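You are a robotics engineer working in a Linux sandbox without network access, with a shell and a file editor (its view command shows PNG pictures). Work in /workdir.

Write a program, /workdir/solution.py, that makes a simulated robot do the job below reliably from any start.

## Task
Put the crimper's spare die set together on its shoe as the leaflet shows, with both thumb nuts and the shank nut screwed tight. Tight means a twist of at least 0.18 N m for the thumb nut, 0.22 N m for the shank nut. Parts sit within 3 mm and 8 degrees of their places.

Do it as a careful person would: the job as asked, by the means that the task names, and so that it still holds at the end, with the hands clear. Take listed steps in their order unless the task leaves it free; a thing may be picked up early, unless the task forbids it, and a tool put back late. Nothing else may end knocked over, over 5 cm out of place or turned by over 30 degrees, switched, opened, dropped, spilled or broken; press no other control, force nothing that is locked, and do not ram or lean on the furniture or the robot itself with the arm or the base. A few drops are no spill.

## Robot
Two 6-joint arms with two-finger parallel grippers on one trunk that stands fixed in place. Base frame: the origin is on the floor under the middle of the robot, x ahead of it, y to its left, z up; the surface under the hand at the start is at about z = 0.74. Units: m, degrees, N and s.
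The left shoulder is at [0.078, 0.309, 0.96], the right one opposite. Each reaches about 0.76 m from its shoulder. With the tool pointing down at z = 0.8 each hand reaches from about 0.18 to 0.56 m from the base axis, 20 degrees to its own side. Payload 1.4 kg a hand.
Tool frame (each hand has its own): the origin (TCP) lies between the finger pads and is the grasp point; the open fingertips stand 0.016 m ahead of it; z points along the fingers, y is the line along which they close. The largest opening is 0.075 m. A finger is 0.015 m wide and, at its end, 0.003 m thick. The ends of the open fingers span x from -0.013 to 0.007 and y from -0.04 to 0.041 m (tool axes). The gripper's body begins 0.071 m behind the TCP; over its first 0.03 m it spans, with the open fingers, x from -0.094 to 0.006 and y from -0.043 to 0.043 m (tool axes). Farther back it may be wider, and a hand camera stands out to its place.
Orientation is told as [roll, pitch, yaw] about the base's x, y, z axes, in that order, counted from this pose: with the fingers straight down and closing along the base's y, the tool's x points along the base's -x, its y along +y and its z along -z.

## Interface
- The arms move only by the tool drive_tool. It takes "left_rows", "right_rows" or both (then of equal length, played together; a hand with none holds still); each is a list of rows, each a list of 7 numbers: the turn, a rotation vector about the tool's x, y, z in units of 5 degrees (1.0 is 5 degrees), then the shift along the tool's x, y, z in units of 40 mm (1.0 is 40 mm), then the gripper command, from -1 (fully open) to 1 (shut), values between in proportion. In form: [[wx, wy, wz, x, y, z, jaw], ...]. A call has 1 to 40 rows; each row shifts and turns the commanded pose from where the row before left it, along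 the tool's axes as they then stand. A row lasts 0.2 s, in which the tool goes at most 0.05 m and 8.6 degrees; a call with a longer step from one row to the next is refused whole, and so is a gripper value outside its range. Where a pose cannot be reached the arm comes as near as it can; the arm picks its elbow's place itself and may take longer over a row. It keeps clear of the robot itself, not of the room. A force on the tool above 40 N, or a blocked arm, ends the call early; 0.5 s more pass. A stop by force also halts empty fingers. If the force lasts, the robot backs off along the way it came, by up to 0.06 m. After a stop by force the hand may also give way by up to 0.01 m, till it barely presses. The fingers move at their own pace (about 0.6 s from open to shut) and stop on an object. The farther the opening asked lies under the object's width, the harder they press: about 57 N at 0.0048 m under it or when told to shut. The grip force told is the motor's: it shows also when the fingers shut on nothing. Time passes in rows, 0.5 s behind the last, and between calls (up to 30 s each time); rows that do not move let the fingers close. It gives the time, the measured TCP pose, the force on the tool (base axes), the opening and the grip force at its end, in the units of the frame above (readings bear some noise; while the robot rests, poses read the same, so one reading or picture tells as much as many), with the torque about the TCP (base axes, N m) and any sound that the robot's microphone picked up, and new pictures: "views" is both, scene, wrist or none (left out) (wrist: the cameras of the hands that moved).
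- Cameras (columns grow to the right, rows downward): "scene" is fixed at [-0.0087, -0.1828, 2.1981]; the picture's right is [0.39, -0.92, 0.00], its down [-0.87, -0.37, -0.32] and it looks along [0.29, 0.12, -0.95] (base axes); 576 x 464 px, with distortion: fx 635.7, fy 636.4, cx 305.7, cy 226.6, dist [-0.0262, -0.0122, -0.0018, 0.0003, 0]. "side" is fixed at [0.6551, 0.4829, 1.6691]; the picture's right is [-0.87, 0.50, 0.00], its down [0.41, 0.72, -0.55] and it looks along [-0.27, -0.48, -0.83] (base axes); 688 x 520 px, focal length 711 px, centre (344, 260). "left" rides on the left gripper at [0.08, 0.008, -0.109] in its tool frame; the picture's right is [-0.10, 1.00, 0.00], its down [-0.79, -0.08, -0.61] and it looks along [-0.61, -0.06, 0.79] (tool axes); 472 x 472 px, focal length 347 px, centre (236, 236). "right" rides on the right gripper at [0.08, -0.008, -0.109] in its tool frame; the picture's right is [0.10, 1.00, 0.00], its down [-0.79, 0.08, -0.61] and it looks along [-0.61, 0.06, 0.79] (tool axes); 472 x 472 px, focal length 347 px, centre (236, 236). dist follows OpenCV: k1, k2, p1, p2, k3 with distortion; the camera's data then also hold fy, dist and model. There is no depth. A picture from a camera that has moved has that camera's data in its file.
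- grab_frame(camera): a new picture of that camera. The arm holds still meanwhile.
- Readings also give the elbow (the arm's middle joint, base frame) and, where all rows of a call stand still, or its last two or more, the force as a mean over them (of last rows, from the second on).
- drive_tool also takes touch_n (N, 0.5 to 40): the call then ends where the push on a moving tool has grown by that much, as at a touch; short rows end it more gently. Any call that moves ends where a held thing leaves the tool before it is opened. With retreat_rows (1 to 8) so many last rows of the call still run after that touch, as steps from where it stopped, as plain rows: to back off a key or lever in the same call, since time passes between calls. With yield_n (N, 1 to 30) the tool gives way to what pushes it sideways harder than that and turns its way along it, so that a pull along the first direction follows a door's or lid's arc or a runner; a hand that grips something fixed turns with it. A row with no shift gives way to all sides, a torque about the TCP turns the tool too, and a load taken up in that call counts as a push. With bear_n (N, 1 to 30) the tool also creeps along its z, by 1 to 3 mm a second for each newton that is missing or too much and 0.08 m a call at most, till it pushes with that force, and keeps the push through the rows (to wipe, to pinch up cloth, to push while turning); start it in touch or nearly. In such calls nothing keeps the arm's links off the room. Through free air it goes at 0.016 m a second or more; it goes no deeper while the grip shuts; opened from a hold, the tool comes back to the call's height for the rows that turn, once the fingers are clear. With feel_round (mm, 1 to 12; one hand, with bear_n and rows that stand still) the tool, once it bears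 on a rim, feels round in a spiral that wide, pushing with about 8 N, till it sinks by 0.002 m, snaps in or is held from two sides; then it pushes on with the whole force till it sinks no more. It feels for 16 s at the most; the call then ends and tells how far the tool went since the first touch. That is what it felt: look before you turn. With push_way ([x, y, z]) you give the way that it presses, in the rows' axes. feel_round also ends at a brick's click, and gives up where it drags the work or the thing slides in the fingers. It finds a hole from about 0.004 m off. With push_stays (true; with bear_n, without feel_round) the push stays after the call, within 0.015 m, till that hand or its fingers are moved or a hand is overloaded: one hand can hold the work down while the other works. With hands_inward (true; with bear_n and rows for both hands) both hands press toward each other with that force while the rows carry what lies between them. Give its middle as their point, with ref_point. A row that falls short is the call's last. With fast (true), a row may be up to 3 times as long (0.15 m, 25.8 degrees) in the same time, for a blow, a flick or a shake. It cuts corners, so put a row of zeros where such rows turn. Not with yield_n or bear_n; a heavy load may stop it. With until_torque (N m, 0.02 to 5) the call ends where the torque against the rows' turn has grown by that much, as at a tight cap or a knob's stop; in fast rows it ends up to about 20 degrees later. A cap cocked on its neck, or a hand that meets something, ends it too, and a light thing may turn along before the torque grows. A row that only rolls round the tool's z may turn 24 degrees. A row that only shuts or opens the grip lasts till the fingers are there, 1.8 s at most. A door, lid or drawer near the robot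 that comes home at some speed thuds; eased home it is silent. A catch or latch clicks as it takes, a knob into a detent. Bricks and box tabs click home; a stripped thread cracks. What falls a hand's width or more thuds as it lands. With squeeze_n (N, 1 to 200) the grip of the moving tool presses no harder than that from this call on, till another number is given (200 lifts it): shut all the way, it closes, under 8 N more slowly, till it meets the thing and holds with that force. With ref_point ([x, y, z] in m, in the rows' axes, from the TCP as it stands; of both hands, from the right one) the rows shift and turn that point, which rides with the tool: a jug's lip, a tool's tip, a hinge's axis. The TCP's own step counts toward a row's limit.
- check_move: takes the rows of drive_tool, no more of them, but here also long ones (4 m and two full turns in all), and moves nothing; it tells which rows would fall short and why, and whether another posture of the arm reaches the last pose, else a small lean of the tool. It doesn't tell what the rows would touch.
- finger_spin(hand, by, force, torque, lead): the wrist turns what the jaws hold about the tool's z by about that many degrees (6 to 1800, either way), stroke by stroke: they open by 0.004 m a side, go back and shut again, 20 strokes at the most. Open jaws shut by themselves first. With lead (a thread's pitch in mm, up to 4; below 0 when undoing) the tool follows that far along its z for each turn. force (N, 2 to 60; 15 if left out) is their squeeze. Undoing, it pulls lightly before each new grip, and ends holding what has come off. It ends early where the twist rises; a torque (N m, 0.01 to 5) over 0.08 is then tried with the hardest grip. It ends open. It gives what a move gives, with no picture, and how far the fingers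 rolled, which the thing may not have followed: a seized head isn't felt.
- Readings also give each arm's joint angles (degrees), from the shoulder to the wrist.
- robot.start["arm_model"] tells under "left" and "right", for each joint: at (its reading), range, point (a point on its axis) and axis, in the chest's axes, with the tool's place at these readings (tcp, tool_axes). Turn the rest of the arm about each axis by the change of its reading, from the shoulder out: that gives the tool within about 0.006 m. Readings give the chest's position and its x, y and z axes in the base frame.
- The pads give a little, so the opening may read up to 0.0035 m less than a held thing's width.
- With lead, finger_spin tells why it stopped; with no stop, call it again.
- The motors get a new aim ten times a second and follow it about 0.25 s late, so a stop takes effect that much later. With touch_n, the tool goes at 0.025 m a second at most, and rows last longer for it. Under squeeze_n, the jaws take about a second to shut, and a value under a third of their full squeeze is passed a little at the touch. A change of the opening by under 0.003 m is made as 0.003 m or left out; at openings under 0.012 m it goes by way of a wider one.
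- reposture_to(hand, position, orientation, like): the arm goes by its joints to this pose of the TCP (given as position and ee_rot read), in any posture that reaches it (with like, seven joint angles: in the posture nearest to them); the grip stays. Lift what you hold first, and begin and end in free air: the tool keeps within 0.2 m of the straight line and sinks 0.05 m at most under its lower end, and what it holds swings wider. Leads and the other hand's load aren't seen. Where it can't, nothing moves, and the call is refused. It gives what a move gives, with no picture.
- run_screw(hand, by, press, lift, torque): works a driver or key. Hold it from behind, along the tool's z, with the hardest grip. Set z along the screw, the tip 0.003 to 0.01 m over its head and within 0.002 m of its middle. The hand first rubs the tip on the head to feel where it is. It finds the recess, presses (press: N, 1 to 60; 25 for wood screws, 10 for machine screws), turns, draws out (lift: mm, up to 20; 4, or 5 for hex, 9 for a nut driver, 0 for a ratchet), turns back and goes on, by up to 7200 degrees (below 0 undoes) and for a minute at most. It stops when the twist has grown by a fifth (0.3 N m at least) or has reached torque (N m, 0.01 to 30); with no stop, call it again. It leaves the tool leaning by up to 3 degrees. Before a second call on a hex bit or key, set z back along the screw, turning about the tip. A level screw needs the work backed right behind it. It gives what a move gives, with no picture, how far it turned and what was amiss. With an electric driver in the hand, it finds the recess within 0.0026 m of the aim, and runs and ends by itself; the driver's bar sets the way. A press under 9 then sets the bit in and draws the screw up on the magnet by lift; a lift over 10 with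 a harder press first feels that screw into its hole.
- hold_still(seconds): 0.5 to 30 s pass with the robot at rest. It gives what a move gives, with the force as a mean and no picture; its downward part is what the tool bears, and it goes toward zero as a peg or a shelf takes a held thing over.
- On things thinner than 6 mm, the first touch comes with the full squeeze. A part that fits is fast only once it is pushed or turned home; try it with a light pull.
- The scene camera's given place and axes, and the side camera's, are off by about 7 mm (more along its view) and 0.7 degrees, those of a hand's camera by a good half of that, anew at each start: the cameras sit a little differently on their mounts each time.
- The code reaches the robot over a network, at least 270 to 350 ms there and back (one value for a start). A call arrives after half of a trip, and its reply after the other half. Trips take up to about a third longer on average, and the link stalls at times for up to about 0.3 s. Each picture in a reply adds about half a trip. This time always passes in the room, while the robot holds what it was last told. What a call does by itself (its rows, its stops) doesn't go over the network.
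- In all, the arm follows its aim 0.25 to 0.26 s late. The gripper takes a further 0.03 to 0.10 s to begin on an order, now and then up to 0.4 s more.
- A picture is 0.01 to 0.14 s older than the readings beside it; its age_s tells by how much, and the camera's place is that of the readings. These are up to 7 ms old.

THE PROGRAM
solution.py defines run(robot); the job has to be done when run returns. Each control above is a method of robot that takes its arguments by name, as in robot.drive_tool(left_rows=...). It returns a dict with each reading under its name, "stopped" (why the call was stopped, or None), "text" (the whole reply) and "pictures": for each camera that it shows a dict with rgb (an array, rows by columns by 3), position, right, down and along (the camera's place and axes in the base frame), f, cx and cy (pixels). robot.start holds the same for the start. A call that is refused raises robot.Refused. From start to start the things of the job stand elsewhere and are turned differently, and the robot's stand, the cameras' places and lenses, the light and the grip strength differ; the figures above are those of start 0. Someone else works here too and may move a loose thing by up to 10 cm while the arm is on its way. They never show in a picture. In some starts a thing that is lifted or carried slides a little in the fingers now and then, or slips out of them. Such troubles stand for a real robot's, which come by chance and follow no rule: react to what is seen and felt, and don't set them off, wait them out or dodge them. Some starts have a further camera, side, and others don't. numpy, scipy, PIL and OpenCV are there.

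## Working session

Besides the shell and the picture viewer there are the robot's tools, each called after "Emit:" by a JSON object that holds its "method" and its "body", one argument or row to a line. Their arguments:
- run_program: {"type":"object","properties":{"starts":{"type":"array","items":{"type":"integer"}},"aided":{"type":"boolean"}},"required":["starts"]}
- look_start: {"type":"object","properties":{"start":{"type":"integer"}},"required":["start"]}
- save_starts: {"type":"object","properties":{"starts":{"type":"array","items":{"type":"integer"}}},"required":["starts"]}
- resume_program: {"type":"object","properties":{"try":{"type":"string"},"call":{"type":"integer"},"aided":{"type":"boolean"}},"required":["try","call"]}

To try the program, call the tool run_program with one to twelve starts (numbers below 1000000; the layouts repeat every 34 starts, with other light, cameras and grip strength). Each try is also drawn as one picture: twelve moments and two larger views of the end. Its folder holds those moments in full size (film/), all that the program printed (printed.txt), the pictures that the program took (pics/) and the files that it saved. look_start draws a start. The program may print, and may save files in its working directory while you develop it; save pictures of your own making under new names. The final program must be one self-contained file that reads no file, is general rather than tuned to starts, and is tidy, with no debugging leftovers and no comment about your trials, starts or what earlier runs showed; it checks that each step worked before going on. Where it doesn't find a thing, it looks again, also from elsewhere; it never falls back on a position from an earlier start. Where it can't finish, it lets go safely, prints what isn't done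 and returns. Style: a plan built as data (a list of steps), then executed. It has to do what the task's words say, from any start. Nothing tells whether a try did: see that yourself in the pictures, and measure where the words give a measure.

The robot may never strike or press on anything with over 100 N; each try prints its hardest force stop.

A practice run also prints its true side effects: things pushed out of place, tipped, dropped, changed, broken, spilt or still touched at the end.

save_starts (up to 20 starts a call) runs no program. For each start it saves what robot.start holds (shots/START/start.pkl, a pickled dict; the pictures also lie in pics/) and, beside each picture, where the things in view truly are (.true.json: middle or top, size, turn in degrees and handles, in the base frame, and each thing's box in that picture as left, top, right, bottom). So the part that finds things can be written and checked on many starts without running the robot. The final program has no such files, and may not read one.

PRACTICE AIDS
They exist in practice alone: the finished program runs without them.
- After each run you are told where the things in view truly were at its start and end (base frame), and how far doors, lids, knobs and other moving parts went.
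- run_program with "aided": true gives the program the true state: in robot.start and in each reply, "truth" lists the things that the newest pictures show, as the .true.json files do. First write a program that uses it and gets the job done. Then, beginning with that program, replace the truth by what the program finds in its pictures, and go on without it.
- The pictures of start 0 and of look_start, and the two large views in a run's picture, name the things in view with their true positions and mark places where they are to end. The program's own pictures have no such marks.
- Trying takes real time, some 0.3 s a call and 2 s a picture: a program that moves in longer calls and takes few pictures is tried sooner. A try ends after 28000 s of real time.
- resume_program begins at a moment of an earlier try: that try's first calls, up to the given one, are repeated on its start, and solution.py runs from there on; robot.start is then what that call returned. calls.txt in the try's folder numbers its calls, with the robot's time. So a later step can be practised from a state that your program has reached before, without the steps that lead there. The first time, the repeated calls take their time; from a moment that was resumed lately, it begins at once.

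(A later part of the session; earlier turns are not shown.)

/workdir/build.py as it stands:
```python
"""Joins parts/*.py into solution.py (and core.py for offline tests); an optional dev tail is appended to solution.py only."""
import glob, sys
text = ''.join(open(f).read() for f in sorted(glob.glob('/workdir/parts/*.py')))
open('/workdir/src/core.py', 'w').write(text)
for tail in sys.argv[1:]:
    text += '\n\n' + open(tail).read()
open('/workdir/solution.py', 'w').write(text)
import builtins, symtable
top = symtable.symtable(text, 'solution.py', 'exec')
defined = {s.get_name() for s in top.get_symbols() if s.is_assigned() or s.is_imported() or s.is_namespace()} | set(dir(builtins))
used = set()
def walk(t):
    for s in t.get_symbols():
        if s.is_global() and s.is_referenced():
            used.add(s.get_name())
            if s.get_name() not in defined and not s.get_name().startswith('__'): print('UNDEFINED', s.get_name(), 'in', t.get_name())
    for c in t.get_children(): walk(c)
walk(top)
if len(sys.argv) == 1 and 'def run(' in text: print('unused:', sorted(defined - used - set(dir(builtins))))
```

```bash
cd /workdir && cat parts/70_planner.py parts/75_routes.py parts/78_scout.py
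```

```text
# ------------------------------------------------------------------ planning

@dataclass(eq=False)
class Seat:
    """A place for a part: at T in the frame of a thing.

    The part is clear of everything entry mm above it and counts as in below sunk mm.  It may be let go
    at the heights in drops, and has to be centred to within play mm.
    """
    on: Thing
    T: np.ndarray
    entry: float = 0.0
    sunk: float = np.inf
    drops: tuple = (0,)
    play: float = 2.0

    @property
    def pose(self):
        return self.on.pose @ self.T


@dataclass
class Hold:
    """One way for an arm to have a part in its fingers at one place; turn is one of the part's symmetries."""
    cost: float
    arm: Arm
    grip: Grip
    turn: np.ndarray
    opening: float
    drop: float


class Planner:
    """Finds the cheapest series of picks and placings that takes a part to its seat."""

    CRAMPED = {2: 2.5, 3: 1.2, 5: 0.4, 8: 0.1}
    REGRIP, HOPELESS = 3.0, 5.0
    SPOTS = ((0.34, 0.0), (0.36, -0.22), (0.36, 0.22))

    def __init__(self, world, part, without=(), more=()):
        self.world, self.part, self.kind = world, part, part.kind
        self.terrain = world.terrain([part, *without], more)

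    @staticmethod
    def strain(arm, q):
        """What it costs to work near the end of a joint's range or with a straight elbow."""
        reading = arm.joints.reading_for(q)
        slack = np.minimum(reading - JOINT_LOW, JOINT_HIGH - reading) / DEG
        return (np.maximum(0, 1 - slack / (12, 12, 34, 10, 12, 15)) ** 2).sum() * 8

    def grazes(self, T, grip, hand):
        """Whether a hand on its way to a grip would touch the part itself, which lies at T."""
        far = (invert(T) @ backed(T @ grip.T, 5000))[:3, 3]
        return self.kind.shape.hides(far, apply(grip.T, hand), MM).any()

    def holds(self, T, gaps, rise, drops=(0,), care=1.0, grips=None, arms=None):
        """For each arm and grip, the best way to hold the part at T and to rise from there."""
        tries = {}
        for part, grip in itertools.product(self.kind.equivalents(T), grips or self.kind.grips):
            tool = part @ grip.T
            tilt = np.arctan2(-tool[2, 0], -tool[2, 2]) / DEG
            if -45 < tilt < 72 and abs(tool[2, 1]) < 0.6:
                for arm in arms or self.world.arms:
                    q = arm.solve(tool, 3)
                    if q is not None and (doubt := self.world.misgiving(arm, tool)) < self.HOPELESS:
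                        cost = care * ((tilt - 5) / 40) ** 2 + self.strain(arm, q) + 0.1 * q[5] ** 2 + grip.cost / 2
                        tries.setdefault((arm, grip), []).append((cost + doubt, part))
        holds = {}
        for (arm, grip), entries in tries.items():
            best = None
            for (cost, part), drop in itertools.product(sorted(entries, key=lambda entry: entry[0]), drops):
                cost += 0.1 * drop
                risen = None if best and cost >= best.cost else arm.solve(raised(part @ grip.T, rise), 3)
                if risen is None:
                    continue
                cost += 0.25 * self.strain(arm, risen)
                q = arm.solve(raised(part @ grip.T, drop))
                for spare in gaps if q is not None else ():
                    opening = (grip.pinch.width + 2 * spare) * MM
                    room = self.terrain.room(arm, q, hand_at(opening))
                    total = cost + self.CRAMPED.get(room, 0) + 0.2 * (gaps[0] - spare)
                    if room and (not best or total < best.cost) and (grips or not self.grazes(part, grip, hand_at(opening))):
                        best = Hold(total, arm, grip, invert(T) @ part, opening, drop)
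            if best:
                holds[arm, grip] = best
        return holds

    def picks(self):
        return self.holds(self.part.pose, (9, 5.5, 3.5), 45)

    def placings(self, seat, **choice):
        return self.holds(seat.pose, (8, 5, 3), seat.entry + 30, seat.drops, 2 if seat.entry else 1, **choice)

    def free_seats(self, rests=()):
        """Poses in which the part could be laid down on free table, in one of rests or else as it lies best."""
        shoe = self.world.shoe.pose
        x, y = np.mgrid[-0.4:0.4:0.01, -0.17:0.05:0.01]
        points = apply(shoe, np.c_[x.ravel(), y.ravel(), np.zeros(x.size)])
        crowding = sum(self.terrain.height(points + offset * reach, 32) > TABLE + MM
                       for offset in BALL[BALL[:, 2] == 0] for reach in (0.005, 0.04, 0.07))
        for spot, rest in itertools.product(self.SPOTS, rests or self.kind.rests[:2 if self.kind.round else 1]):
            places = points[np.argsort(np.linalg.norm(points[:, :2] - spot, axis=1) + 0.02 * crowding)[:150]]
            alike = self.kind.round and abs(rest[2, 2]) > 0.95
            for yaw in range(0, 1 if alike else 360 if self.kind.round else 180, 30):
                skin = apply(turned(Z, yaw) @ rest, self.kind.shape.points)
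                free = (place for place in places if self.terrain.height(skin + place, 12).max() < TABLE + MM)
                for place in itertools.islice(free, 1):
                    yield Seat(self.world.shoe, invert(shoe) @ shifted(*place) @ turned(Z, yaw) @ rest)

    def placing(self, arm, seat):
        """The seat and the hold for the part as it now sits in the fingers.

        If seat cannot be reached, that is free table, where the part comes down askew if there is no other way.
        """
        grips = [Grip(invert(self.part.T), arm.pinch, 0.0)]
        askew = [self.kind.grounded(tool_axes(-75, tilt) @ self.part.T[:3, :3]) for tilt in (10, 35)]
        for seats in ([seat] if seat else [], self.free_seats(), self.free_seats(askew)):
            options = [(each, hold) for each in seats for hold in self.placings(each, grips=grips, arms=[arm]).values()]
            if options:
                return min(options, key=lambda option: option[1].cost)
        raise Trouble(f"no place to put the {self.kind.name} down")

    def first_transfer(self, goal):
        """The first pick of the best series to goal (to some other free place without one), and where it leads."""
        picks, last = self.picks(), self.placings(goal) if goal else {}
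        queue, order = [], itertools.count()

        def extend(cost, picks, seat, places, first):
            keys = [key for key in picks if key in places]
            if keys:
                key = min(keys, key=lambda key: picks[key].cost + places[key].cost)
                heapq.heappush(queue, (cost + picks[key].cost + places[key].cost, next(order), seat,
                                       first or (picks[key], seat)))

        extend(0.0, picks, goal, last, None)
        if queue and queue[0][0] < min(hold.cost for hold in picks.values()) + self.REGRIP + 1:
            return queue[0][3]
        stops = {seat: self.placings(seat) for seat in (self.free_seats() if picks and (last or not goal) else ())
                 if goal or length(gap(seat.pose, self.part.pose)[:2]) > 0.08}
        for seat, places in stops.items():
            extend(self.REGRIP, picks, seat, places, None)
        while queue:
            cost, _, seat, first = heapq.heappop(queue)
            if seat is goal or not goal:
                return first
            if seat in stops:
                picks = stops.pop(seat)
                extend(cost, picks, goal, last, first)
                for other, places in stops.items():
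                    extend(cost + self.REGRIP, picks, other, places, first)
        raise Blocked(f"no way to take the {self.kind.name} to its place")


def in_the_way(world, part, goal, staying):
    """A loose part, not one of staying, that has to be moved before part can get to goal."""
    ends = [part.middle, goal.pose[:3, 3]] if goal else [part.middle]
    others = sorted((other for other in world.loose() if other not in staying),
                    key=lambda other: min(length(other.middle - end) for end in ends))
    for count, other in enumerate(others, 1):
        with suppress(Blocked):
            Planner(world, part, without=others[:count]).first_transfer(goal)
            return other
    return None


def walled_in(world, part, ghosts):
    """Whether a part would be much harder to pick up with the ghosts of other parts in their places."""
    def cost(more):
        return min((hold.cost for hold in Planner(world, part, world.loose(), more).picks().values()), default=99)

    later = cost(ghosts)
    return later > 3 and later > cost(()) + 2


# ------------------------------------------------------------------ getting about

def load_points(arm):
    """The hand as it is now, with what it holds."""
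    points = hand_at(max(arm.opening, arm.width))
    return np.vstack([points, apply(arm.held.T, arm.held.shape.points)]) if arm.held else points


def route(arm, terrain, goal, margin, floor):
    """Joint angles that lead the arm to goal: straight up out of the things, across, and straight down."""
    points = load_points(arm)

    def room(q):
        return terrain.room(arm, q, points, floor)

    def climb(q):
        steps, start = [q], forward(arm.side, q)
        while room(steps[-1]) < margin and len(steps) < 10:
            higher = arm.solve(raised(start, 15 * len(steps)))
            if higher is None:
                break
            steps.append(higher)
        return steps

    def least_room(a, b):
        return min(room(q) for q in np.linspace(a, b, int(max(abs(b - a)) / (2 * DEG)) + 2))

    up, down = climb(arm.wanted), climb(goal)[::-1]
    a, b = up[-1], down[0]
    needed = min(margin * 0.6, room(a), room(b))
    detours = np.random.default_rng(0).normal(size=(150, 6)) * (12, 15, 15, 15, 0, 0) * DEG
    vias = [a + share * (b - a) + detour - np.array([0, 8, 0, 0, 0, 0]) * DEG
            for share, detour in zip(itertools.cycle((0.2, 0.5, 0.8)), detours)]
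    vias = [via for via in vias if arm.solve(forward(arm.side, via)) is not None]
    if least_room(a, b) >= needed:
        return up[1:] + down
    for via in sorted(vias, key=lambda via: length((via - a)[:4]) + length((via - b)[:4])):
        if room(via) >= needed and least_room(a, via) >= needed and least_room(via, b) >= needed:
            return up[1:] + [via] + down
    raise Trouble(f"no free way for the {arm.side} arm")


def viewpoint(terrain, target, arms, distances, margin, floor, avoid):
    """An arm and its joint angles from which its camera sees target well, unlike from the poses in avoid."""
    sight = np.array([-np.sin(19 * DEG), 0, np.cos(19 * DEG)])
    options = []
    for arm in arms:
        outward = np.arctan2(*(target - ARM_BASE[arm.side])[1::-1]) / DEG
        for turn, tilt, distance in itertools.product(range(-90, 91, 30), range(-15, 46, 10), distances):
            R = tool_axes(outward + turn, tilt)
            T = pose(R, target - R @ (arm.camera.T[:3, 3] + distance * sight))
            q = arm.solve(T, 3)
            if q is not None:
                alike = sum(max(0.0, 1 - length(gap(T, U)[3:]) / (50 * DEG)) for U in avoid)
                cost = (tilt / 35) ** 2 + (turn / 90) ** 2 + 12 * distance + 0.3 * length(q - arm.wanted) + 4 * alike
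                options.append((cost, arm, q, apply(T, arm.camera.T[:3, 3])))
    for _, arm, q, eye in sorted(options, key=lambda option: option[0]):
        line = np.linspace(target, eye, 60)
        line = line[np.linalg.norm(line - target, axis=1) > 0.035]
        if terrain.room(arm, q, OPEN_HAND, floor) >= margin and terrain.clearance(line) >= 3:
            return arm, q
    raise Trouble("no place to look from")


class Scout:
    """Moves the arms about and looks for things."""

    NEAR = (0.2, 0.25, 0.31, 0.38, 0.45)

    def __init__(self, robot):
        self.world = World(robot)
        self.busy, self.margin = list(self.world.arms), 32

    @property
    def floor(self):
        """An empty hand travels above the parts, in case one of them is not where it was."""
        return TABLE + (0.12 if self.world.missing(PARTS) else 0.055)

    def follow(self, arm, q):
        if not arm.held:
            arm.make_sure()
        arm.trim = np.zeros(6)
        arm.move(route(arm, self.world.terrain(), q, self.margin, 0.0 if arm.held else self.floor))

    def park(self, besides=None):
        for arm in [arm for arm in self.busy if arm is not besides]:
            self.follow(arm, np.array([80 if arm.side == "left" else -80, 0, 100, 76, 0, 0]) * DEG)
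            self.busy.remove(arm)

    def travel(self, arm, q):
        """Go to q through free air, with the other arm out of the way."""
        self.park(besides=arm)
        self.busy = [arm]
        self.follow(arm, q)

    def view(self, target, arms=None, distances=NEAR, avoid=()):
        """Look at a point from close by; gives the finder for that picture and the tool's pose."""
        arm, q = viewpoint(self.world.terrain(), target, arms or self.world.arms, distances, self.margin, self.floor, avoid)
        self.travel(arm, q)
        if arm.opening < Arm.OPEN:
            arm.drive(arm.fingers(Arm.OPEN) + arm.pause(3))
        return Finder(self.world, self.world.look(arm), arm.camera), arm.pose

    def lookouts(self):
        """Finders for pictures of the whole bench: from the scene camera, then from each raised hand."""
        self.park()
        yield Finder(self.world, self.world.overview(), self.world.scene)
        for arm, tilt in itertools.product(self.world.arms, (35, 55)):
            inward = -1 if arm.side == "left" else 1
            self.travel(arm, arm.reach(pose(tool_axes(20 * inward, tilt), (0.36, -0.15 * inward, 1.08))))
            yield Finder(self.world, arm.picture(), arm.camera)

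    def survey(self):
        """Find the shoe and what else is fixed, and let each arm learn its errors on the shoe."""
        world = self.world
        for finder in self.lookouts():
            finder.discover([SHOE], 0.6)
            if world.shoe.known:
                finder.discover([LEAFLET], 0.45)
                finder.discover_large()
            if not world.missing([SHOE, LEAFLET]):
                break
        if not world.shoe.known:
            raise Trouble("the shoe is not to be seen")
        for arm in world.arms:
            earlier = []
            while len(earlier) < 2 or len(earlier) < 5 and not (arm.calibrated and world.shoe.match):
                earlier.append(self.view(world.shoe.middle, [arm], self.NEAR[1 if earlier else 2:], earlier)[1])
            if not (arm.calibrated and world.shoe.match):
                raise Trouble(f"the {arm.side} hand's camera does not make out the shoe")
        self.margin = 20

    def places_to_search(self, effort):
        """Where the missing parts were, what the scene camera cannot explain, and at last the whole bench."""
        world = self.world
        yield from [thing.middle for thing in world.missing(PARTS) if thing.seen]
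        self.park()
        leads = Finder(world, world.overview(), world.scene, effort > 0).leads()
        yield from sorted(leads, key=lambda place: place[1])
        yield from [holder.middle + 0.04 * Z for holder in world.known([HOLDER]) if world.missing([PILLAR])]
        if effort > 1:
            for x, y in itertools.product(np.arange(-0.6, 0.61, 0.12), np.arange(-0.15, 0.3, 0.1)):
                yield apply(world.shoe.pose, np.array([x, y, 0.015]))

    def explained(self, place):
        return any(np.linalg.norm((apply(thing.pose, thing.shape.points) - place)[:, :2], axis=1).min() < 5 * MM
                   for thing in self.world.known([REST, *PARTS]))

    def search(self, needed):
        """Look about until every part is known, from new sides and less strictly in each round.

        A part that cannot be found is not looked for again until its kind is needed.
        """
        world, earlier = self.world, []

        def sought():
            return [part for part in world.missing(PARTS) if part.kind is needed or not part.given_up]

        for effort, trust in enumerate((0.6, 0.55, 0.51)):
            looked, places = [], self.places_to_search(effort)
            while sought() and (place := next(places, None)) is not None:
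                if effort == 0 and self.explained(place) or any(length(place - other) < 0.03 for other in looked):
                    continue
                looked.append(place)
                try:
                    finder, tool = self.view(place, avoid=[T for where, T in earlier if length(where - place) < 0.05])
                except Trouble:
                    continue
                earlier.append((place, tool))
                finder.thorough = effort > 0 or any(part.seen for part in sought())
                finder.discover_large()
                finder.discover_pillars()
                finder.discover(PARTS, trust)
        for part in sought():
            part.given_up = True

    def inspect(self, part, earlier):
        """Make sure of a part from close by, unlike from the poses in earlier, which this adds to.

        A loose part that fits poorly is forgotten, to be found afresh.
        """
        for needed in (0.58, 0.54, 0.5):
            if part.known:
                earlier.append(self.view(part.middle, avoid=earlier)[1])
                if part.match and part.match.support > needed:
                    return
        part.known = bool(part.seat)
        raise Trouble(f"the {part.kind.name} is not where it was")
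```

```bash
cd /workdir && cat parts/80_worker.py parts/85_screwing.py parts/90_plan.py
```

```text
# ------------------------------------------------------------------ handling

class Worker(Scout):
    """Picks parts up and puts them down."""

    SWING = np.array([0.04, 0, 0, 0, 0.04, 0.06]) * DEG

    @staticmethod
    def rise(arm, mm, pace=0.4):
        """Go straight up as far as the arm reaches."""
        T = forward(arm.side, arm.wanted)
        path = (arm.solve(raised(T, height), 0) for height in np.linspace(0, mm, int(mm / 12) + 2)[1:])
        arm.move(list(itertools.takewhile(lambda q: q is not None, path)), pace)

    def glide(self, arm, target, within, sight):
        """Come down to target(), on a slant so that no joint has to turn back, and centre there."""
        def stage(above):
            return arm.reach(raised(target(), above)) - self.SWING * above

        arm.move([stage(20), stage(13)], 0.5, 0.6)
        sight()
        arm.move([stage(6)], 0.4, 0.5)
        arm.move([stage(0)], 0.4)
        sight()
        self.centre(arm, target, within)

    @staticmethod
    def centre(arm, target, within):
        for _ in range(4):
            miss = (apply(target(), arm.tip) - apply(arm.pose, arm.tip))[:2]
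            if length(miss) < within * MM:
                break
            arm.inch(miss)

    @staticmethod
    def descend(arm, target, height):
        """Bring the open fingers from height mm above target() down to it."""
        arm.move([arm.reach(backed(target(), each)) for each in np.linspace(height, 2, 3)[1:]], 0.4)
        for _ in range(4):
            left = gap(arm.pose, target())[2] / MM
            if abs(left) < 1.2:
                break
            arm.move([arm.reach(raised(forward(arm.side, arm.wanted), -np.clip(left, -3, 3)))], 0.4)

    def pick(self, part, hold):
        arm, world, planned = hold.arm, self.world, part.pose
        in_part = hold.turn @ hold.grip.T

        def target():
            return part.pose @ in_part

        def sight():
            world.look(arm)
            step = gap(part.pose, planned)
            if not part.match or length(step[:3]) > 15 * MM or length(step[3:]) > 12 * DEG:
                raise Trouble(f"the {part.kind.name} is not where it was")

        fingertips = apply(target(), hand_at(hold.opening))[:, 2].min()
        clear = (apply(part.pose, part.shape.corners)[:, 2].max() - fingertips) / MM + 3
        spare = (hold.opening / MM - hold.grip.pinch.width) / 2
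        self.travel(arm, arm.reach(raised(backed(target(), clear), 30)))
        arm.opening = hold.opening
        sight()
        self.glide(arm, lambda: backed(target(), clear), min(spare / 3, 1.5), sight)
        self.descend(arm, target, clear)
        part.T = part.T @ hold.turn
        self.grasp(arm, part, hold.grip.pinch)
        self.rise(arm, 40)
        self.check_hold(arm)

    def grasp(self, arm, part, pinch):
        """Shut the fingers on a part, which squares it up between them."""
        arm.pinch, spare = pinch, arm.opening
        arm.drive(arm.relax() + arm.pause() + arm.fingers(0.0) + arm.pause(2), squeeze_n=200)
        if not arm.gripping or arm.width / MM > pinch.width + 2:
            arm.drive(arm.fingers(spare) + arm.pause(2))
            raise Trouble(f"the {part.kind.name} is not between the fingers")
        T = invert(arm.pose) @ part.pose
        centre = np.array(pinch.centre) * MM
        across = np.cross(Y, np.cross(T[:3, 2], Y)) if pinch.round else Y
        now = T[:3, 2] if pinch.round else T[:3, :3] @ pinch.axis
        R = rotation(np.cross(now, across / length(across))) @ T[:3, :3]
        T = pose(R, apply(T, centre) * (1, 0, 1) - R @ centre)
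        self.world.filter.attach(part, arm.joints, T, recast(spread((0.8, 0.3, 0.8), (0.7, 1, 0.7)), lever=-R @ centre))
        arm.held = part

    def check_hold(self, arm):
        """Look how the part sits in the fingers."""
        for _ in range(2):
            if arm.gripping:
                self.world.look(arm)
                if arm.held.match:
                    return
        raise Trouble(f"the {arm.held.kind.name} has slipped")

    def release(self, arm, opening):
        part, rows = arm.held, arm.relax()
        self.world.put(part, part.pose, spread(1.5, 2))
        arm.held = None
        arm.drive(rows + arm.fingers(opening) + arm.pause(2))

    @staticmethod
    def stir(arm, T, radius, push):
        """Rows that circle once about T, pressing lightly."""
        angles = np.linspace(0, 2.5 * np.pi, 11)
        circle = [shifted(*(radius * MM * np.array([np.cos(a), np.sin(a)]))) @ T for a in angles] if radius else []
        return arm.rows([arm.reach(U) for U in [T, *circle, T]], 0.3, push) + arm.pause()

    def work_in(self, arm, target, lowest, radii):
        """Press the held part down to lowest mm above target(), stirring it where it sticks; gives its height."""
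        def height():
            return gap(arm.pose, target())[2] / MM

        for radius in radii:
            before = np.inf
            while lowest + 1 < height() < before - 1.5:
                before = height()
                arm.drive(self.stir(arm, raised(target(), max(before - 7, lowest - 3)), radius, 1.0))
                dev('in', radius, height())
        return height()

    def place(self, seat, hold):
        """Bring the held part over its seat and down into it, and let go."""
        arm, part = hold.arm, hold.arm.held
        planned = part.T[:3, 2]

        def target():
            return seat.pose @ hold.turn @ invert(part.T)

        def sight():
            self.check_hold(arm)
            if length(part.T[:3, 2] - planned) > 12 * DEG:
                raise Trouble(f"the {part.kind.name} has turned in the fingers")

        self.travel(arm, arm.reach(raised(target(), seat.entry + 27)))
        sight()
        for _ in range(4):
            self.glide(arm, lambda: raised(target(), seat.entry + 3.5), seat.play, sight)
            dev('over', gap(arm.pose, target()) / U6)
            height = self.work_in(arm, target, hold.drop, (0, 2, 3.5) if seat.entry else (0, 0))
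            if height < max(seat.sunk, hold.drop + 1):
                break
            arm.drive(arm.relax())
            self.rise(arm, seat.entry + 16 - height)
        else:
            raise Trouble(f"the {part.kind.name} does not go in")
        self.release(arm, hold.opening)
        doubt = spread((0.7, 0.7, 4), (1.5, 1.5, 3)) if seat.entry else spread((2, 2, 0.5), (0.5, 0.5, 3))
        self.world.put(part, seat.pose @ hold.turn, doubt)
        self.rise(arm, 40)
        self.world.look(arm)

    def transfer(self, part, goal, waiting=()):
        """Take a part to goal or to the next stop on its way there, or else move a part that hinders that."""
        self.inspect(part, [])
        planner = Planner(self.world, part)
        try:
            hold, seat = planner.first_transfer(goal)
        except Blocked:
            other = in_the_way(self.world, part, goal, (*waiting, part))
            if other is None:
                part.known, self.world.mishaps = False, []
                raise
            return self.transfer(other, None, (*waiting, part))
        dev_plan(self, part, hold, seat is goal)
        self.pick(part, hold)
        seat, hold = planner.placing(hold.arm, seat)
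        dev_plan(self, part, hold, seat is goal)
        self.place(seat, hold)

    def set_down(self, arm):
        """Lower what the arm holds onto free table by touch, however it sits in the fingers."""
        part = arm.held
        seat, hold = Planner(self.world, part).placing(arm, None)
        T = seat.pose @ hold.turn @ invert(part.T)
        self.travel(arm, arm.reach(raised(T, 30)))
        self.work_in(arm, lambda: T, -10, (0, 0))
        self.release(arm, hold.opening)
        part.known = False

    def recover(self):
        """Get the hands empty and up, after whatever went wrong."""
        for arm in list(self.busy):
            arm.drive(arm.relax() + arm.pause())
            if arm.held and arm.width > 2 * MM:
                self.set_down(arm)
            elif arm.held:
                below = arm.held.pose
                self.world.put(arm.held, raised(below, (TABLE - below[2, 3]) / MM), spread(30, 30))
                arm.held.known, arm.held = False, None
            elif arm.opening < arm.width - 2 * MM:
                arm.drive(arm.fingers(arm.width + 12 * MM) + arm.pause(2))
            self.rise(arm, 40)


# ------------------------------------------------------------------ screwing

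class Screwer:
    """Turns a nut that stands on its thread, stroke by stroke, about the upright through it."""

    OVERLAP, SPARE, DRAG, CAUGHT = {"thumb nut": (14, 6.5), "shank nut": (23, 11)}, 6, 0.14, 3.5

    def __init__(self, worker, nut, seat):
        self.worker, self.world, self.nut, self.seat = worker, worker.world, nut, seat
        self.pinch = nut.kind.pinches[0]
        self.opening = (self.pinch.width + 2 * self.SPARE) * MM
        self.arm, self.tilt, self.first, self.last = self._best_sweep()

    def tool(self, heading, tilt):
        top, overlap = self.OVERLAP[self.nut.kind.name]
        R = tool_axes(heading, tilt)
        return pose(R, self.nut.pose[:3, 3] + (Z * (top - overlap) - R @ (tilt / 15, 0, FINGERTIP)) * MM)

    def _best_sweep(self):
        """The arm, tilt and headings that give long strokes without much tilt."""
        terrain, hand, sweeps = self.world.terrain(without=[self.nut]), hand_at(self.opening), []
        for arm, tilt in itertools.product(self.world.arms, range(0, 51, 10)):
            def works(heading):
                qs = [arm.solve(raised(self.tool(heading, tilt), height), 5) for height in (6, -4, 30)]
                return (all(q is not None and Planner.strain(arm, q) < 2 for q in qs)
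                        and terrain.room(arm, qs[0], hand) >= 3)

            for possible, run in itertools.groupby(range(150, -151, -10), works):
                headings = list(run)
                if possible:
                    extra = max(0, headings[0] - headings[-1] - 160) / 2
                    first, last = headings[0] - extra, headings[-1] + extra
                    doubt = max(self.world.misgiving(arm, self.tool(heading, tilt)) for heading in headings)
                    sweeps.append((first - last - 1.2 * tilt - 5 * doubt, arm, tilt, first, last))
        best = max(sweeps, key=lambda sweep: sweep[0], default=None)
        if best is None or best[3] - best[4] < 20:
            raise Trouble(f"no room to turn the {self.nut.kind.name}")
        return best[1:]

    def path(self, start, end, height=0.0):
        return [self.arm.reach(raised(self.tool(heading, self.tilt), height))
                for heading in np.linspace(start, end, int(abs(end - start) / 6.5) + 2)[1:]]

    def target(self):
        return self.tool(self.first, self.tilt)

    def sight(self):
        """Look at the nut; once it has run down its thread a little, it is there to stay."""
        self.world.unsettle(self.nut, 0.8)
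        if self.seat.on is not self.world.shoe:
            self.world.unsettle(self.seat.on, 0.3)
        self.world.look(self.arm)
        aside, height, _ = self.nut.kind.miss(self.nut.pose, self.seat.pose)
        if self.nut.match and aside < 6 and height < self.CAUGHT:
            self.nut.seat = self.seat
        if not self.nut.known:
            raise Trouble(f"the {self.nut.kind.name} is not on its thread")

    @property
    def heading(self):
        across = self.arm.pose[:3, 1]
        return np.arctan2(-across[0], across[1]) / DEG

    @property
    def twist(self):
        return self.arm.reply[self.arm.side + "_wrist_torque"][2]

    @property
    def astray(self):
        """Whether the fingers are rolling off the nut, as they do when it no longer turns with them."""
        return length(gap(self.arm.pose, self.tool(self.heading, self.tilt))[:2]) > 6 * MM

    def come_down(self, look):
        """Bring the open fingers down round the nut, at the first heading."""
        arm = self.arm
        for again in range(3):
            arm.move([arm.reach(raised(self.target(), height)) for height in (12, 8)], 0.5, 0.6)
            if look or again:
                self.sight()
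            self.worker.centre(arm, self.target, 2)
            self.worker.descend(arm, self.target, 8)
            miss = gap(arm.pose, self.target())[:3] / MM
            dev('\nz', gap(self.nut.pose, self.seat.pose)[2] / MM, 'take', miss)
            if length(miss[:2]) < 3.5 and miss[2] < 3:
                return
            self.worker.rise(arm, 20)
        raise Trouble(f"the fingers do not get round the {self.nut.kind.name}")

    def grip(self):
        return self.arm.relax() + self.arm.pause() + self.arm.fingers(0.0) + self.arm.pause(2)

    def check_grip(self):
        if not self.arm.gripping:
            raise Trouble(f"the fingers have come off the {self.nut.kind.name}")

    def stroke(self, rows, start):
        """After these rows, turn from heading start to the end of the sweep; tells whether the nut held back.

        The twist is read at uneven steps, as it dips each time the fingers slip over a corner of a tight nut.
        """
        arm = self.arm
        for end in [self.last + left for left in (124, 87, 50, 13, 0) if self.last + left < start - 5]:
            stopped = arm.attempt(rows + arm.rows(self.path(start, end), 1.0, 1.0) + arm.pause(),
                                  squeeze_n=40, until_torque=0.25)
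            dev('e', length(gap(arm.pose, self.tool(self.heading, self.tilt))[:2]) / MM, round(self.twist * 100))
            self.check_grip()
            if stopped or self.twist > self.DRAG or self.astray:
                return True
            rows, start = [], end
        return False

    def wring(self, torque):
        """Grip hard and turn by small steps for as long as the nut holds back; tells whether it did with that torque."""
        arm = self.arm
        arm.drive(self.grip(), squeeze_n=200)
        start, about, twists = forward(arm.side, arm.wanted), shifted(*self.nut.pose[:3, 3]), []
        for angle in np.arange(2.5, min(self.first - self.last, 60), 2.5):
            self.check_grip()
            arm.drive(arm.rows([arm.reach(about @ turned(Z, -angle) @ invert(about) @ start)], 1.0, 1.0) + arm.pause(2))
            dev('w', self.heading, self.twist * 100)
            twists.append(self.twist)
            if len(twists) > 1 and np.mean(twists[-2:]) > torque:
                return True
            if self.astray or len(twists) > 4 and max(twists[-5:]) < self.DRAG:
                break
        return False

    def let_go(self):
        arm, heading = self.arm, self.heading
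        return arm.relax() + arm.pause() + arm.fingers(self.opening) + arm.pause() + arm.rows(self.path(heading, heading, 14))

    def tighten(self, torque):
        arm, held_back = self.arm, bool(self.nut.seat)
        dev('\nSCREW', arm.side, 'tilt', self.tilt, 'sweep', self.first, self.last)
        self.worker.travel(arm, arm.reach(raised(self.target(), 27)))
        arm.opening, arm.pinch = self.opening, self.pinch
        for count in range(int(14 * 360 / (self.first - self.last))):
            self.come_down(held_back or count % 2 == 0)
            if not held_back:
                held_back = self.stroke(self.grip(), self.first)
            elif self.wring(torque):
                arm.drive(self.let_go())
                self.worker.rise(arm, 15)
                return self.sight()
            elif self.twist < self.DRAG and not self.astray:
                held_back = self.stroke([], self.heading)
            arm.drive(self.let_go() + arm.rows(self.path(self.heading, self.first, 17)), squeeze_n=200)
        raise Trouble(f"the {self.nut.kind.name} does not come tight")


# ------------------------------------------------------------------ the job

@dataclass
class Step:
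    """Seat a part at a point (mm) of the shoe or the plate, and screw it tight if a torque (N m) is given."""
    task: str
    part: Kind
    on: Kind
    at: tuple
    entry: float
    sunk: float
    drops: tuple = (0,)
    play: float = 1.0
    torque: float = 0.0

    @property
    def T(self):
        return shifted(*np.array(self.at) * MM)


SIDES = (("left", -1), ("right", 1))
PLAN = [
    Step("die block in its pocket", BLOCK, SHOE, (0, DIE_LINE, 18), entry=6, sunk=2.5, play=0.7),
    *(Step(f"clamp on the {side} stud", CLAMP, SHOE, (sign * STUD_OFFSET, DIE_LINE, 24), entry=19, sunk=12, drops=(0, 8))
      for side, sign in SIDES),
    *(Step(f"thumb nut tight on the {side} stud", THUMB_NUT, SHOE, (sign * STUD_OFFSET, DIE_LINE, 34),
           entry=9, sunk=6.5, drops=(4.5,), torque=0.33) for side, sign in SIDES),
    Step("stop pin in the front hole", PIN, SHOE, (0, PIN_LINE, 11), entry=13, sunk=4, play=0.7),
    *(Step(f"pillar in the {side} hole", PILLAR, SHOE, (sign * PILLAR_OFFSET, DIE_LINE, 4), entry=20, sunk=4)
      for side, sign in SIDES),
    *(Step(f"spring over the {side} pillar", SPRING, SHOE, (sign * PILLAR_OFFSET, DIE_LINE, 24),
           entry=73, sunk=20, drops=(0, 10)) for side, sign in SIDES),
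    Step("punch plate on the pillars", PLATE, SHOE, (0, DIE_LINE, 69), entry=28, sunk=6),
    Step("punch through the boss", PUNCH, PLATE, (0, 0, -17), entry=37, sunk=5),
    Step("shank nut tight on the boss", SHANK_NUT, PLATE, (0, 0, 12), entry=18, sunk=9, drops=(6,), torque=0.45),
]


class Fitter(Worker):
    """Carries out the steps of the plan."""

    TRIES = 12
    upset = False

    def fetch_early(self):
        """Bring out a part that those before it in the plan would wall in; tells whether there is none."""
        world, ghosts, before = self.world, [], {}
        places = {SHOE: world.shoe.pose}
        for step in PLAN:
            before[step.part] = list(ghosts)
            places[step.part] = places[step.on] @ step.T
            ghosts.append(Thing(step.part, places[step.part]))
        self.search(None)
        for part in world.loose():
            if length(part.middle - world.shoe.middle) < 0.2 and walled_in(world, part, before[part.kind]):
                self.transfer(part, None)
                return False
        return True

    def sits(self, part, seat, above):
        """Whether the part is down in its seat, at most above mm too high; in doubt it is looked at from other sides."""
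        earlier = [arm.pose for arm in self.busy]
        for look in range(3):
            if look:
                self.world.unsettle(part, 3)
                self.inspect(part, earlier)
            aside, height, angle = part.kind.miss(part.pose, seat.pose)
            dev('sits', aside, height, angle)
            if aside > 6 or abs(height) > 15:
                break
            if part.match and -2.5 < height < above and angle < 7.5:
                return True
        return False

    def advance(self, step, seat):
        """Bring a step one move nearer to its end; tells whether it is done."""
        self.search(step.part)
        parts = [part for part in self.world.known([step.part]) if part.seat in (None, seat)]
        if not parts:
            raise Lost(f"the {step.part.name} is not to be found")
        part = min(parts, key=lambda part: length(part.middle - seat.pose[:3, 3]))
        if not part.seat and not self.sits(part, seat, step.sunk + 2 if step.torque else 2.5):
            self.transfer(part, seat)
            return False
        if step.torque:
            Screwer(self, part, seat).tighten(step.torque)
            if not self.sits(part, seat, 2.5):
                raise Trouble(f"the {step.part.name} is tight but not down")
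        part.seat = seat
        return True

    def carry_out(self, step):
        seat = Seat(self.world.all(step.on)[0], step.T, step.entry, step.sunk, step.drops, step.play)
        self.persist(step.task, partial(self.advance, step, seat))

    def persist(self, task, move):
        """Make move after move until the task is done, recovering from those that fail."""
        trouble = Trouble("it does not come to an end")
        for _ in range(self.TRIES):
            try:
                if self.upset:
                    self.recover()
                    self.upset = False
                if move():
                    return
            except Lost:
                raise
            except (Trouble, self.world.robot.Refused) as error:
                self.upset, trouble = True, error
                self.world.mishaps += [(arm, arm.pose) for arm in self.busy]
                print(f"{task}: {error}")
        raise trouble


def run(robot):
    fitter, left = Fitter(robot), list(PLAN)
    try:
        fitter.survey()
        with suppress(Trouble, robot.Refused):
            fitter.persist("making room", fitter.fetch_early)
        while left:
            fitter.carry_out(left[0])
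            print("done:", left.pop(0).task)
    except (Trouble, robot.Refused) as error:
        print(f"Stopped, because {error}.  Not done: {'; '.join(step.task for step in left)}.")
    try:
        fitter.recover()
        fitter.park()
    except (Trouble, robot.Refused) as error:
        print(f"The hands could not be put away, because {error}.")
```

```bash
cd /workdir && diff -r parts tmp/parts_036 && python build.py dev/hooks.py && cat tmp/sum.py && df -h . | tail -1 && du -sh runs
```

```text
import sys,re,glob
for d in sorted(glob.glob('/workdir/runs/%s_start*'%sys.argv[1])):
    t=open(d+'/dev.txt').read(); print('==',d.split('start')[1],'picks',t.count('PICK'),'overs',t.count('over ['),'forgot',re.findall(r'\[(\d+)\] FORGOT ([a-z ]+)',t))
    out=[]
    for seg in t.split('SCREW ')[1:]:
        seg=seg.split('PICK')[0]; head=re.match(r'(\w)\w+ tilt (\d+) sweep (\S+) (\S+);',seg); w=re.findall(r'w \S+ (\S+);',seg); z=re.findall(r'\nz (\S+)',seg)
        e=np=[float(x) for x in re.findall(r'\be (\S+) ',seg)]
        out.append('%s t%s n%d z%s..%s drift%.0f w%d:%s'%(head.group(1),head.group(2),len(z),z[0] if z else '',z[-1] if z else '',max(e or [0]),len(w),','.join('%.0f'%float(x) for x in w[-3:])))
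    print('   ',' | '.join(out))
    print('    sits',' '.join('%s/%s/%s'%m for m in re.findall(r'sits (\S+) (\S+) (\S+);',t) if float(m[0])<6 and (float(m[0])>1.5 or abs(float(m[1]))>1.3 and not 4<float(m[1])<7 or float(m[2])>3)), '| multi',[(m.group(1),m.group(2).count('over')) for m in re.finditer(r'PICK ([a-z ]+?) (?:left|right)[^\n]*\n+\[\d+\] place([^\n]*)',t) if m.group(2).count('over')>1])
/dev/vda        252G  5.7G   76G   8% /
4.1G	runs
```

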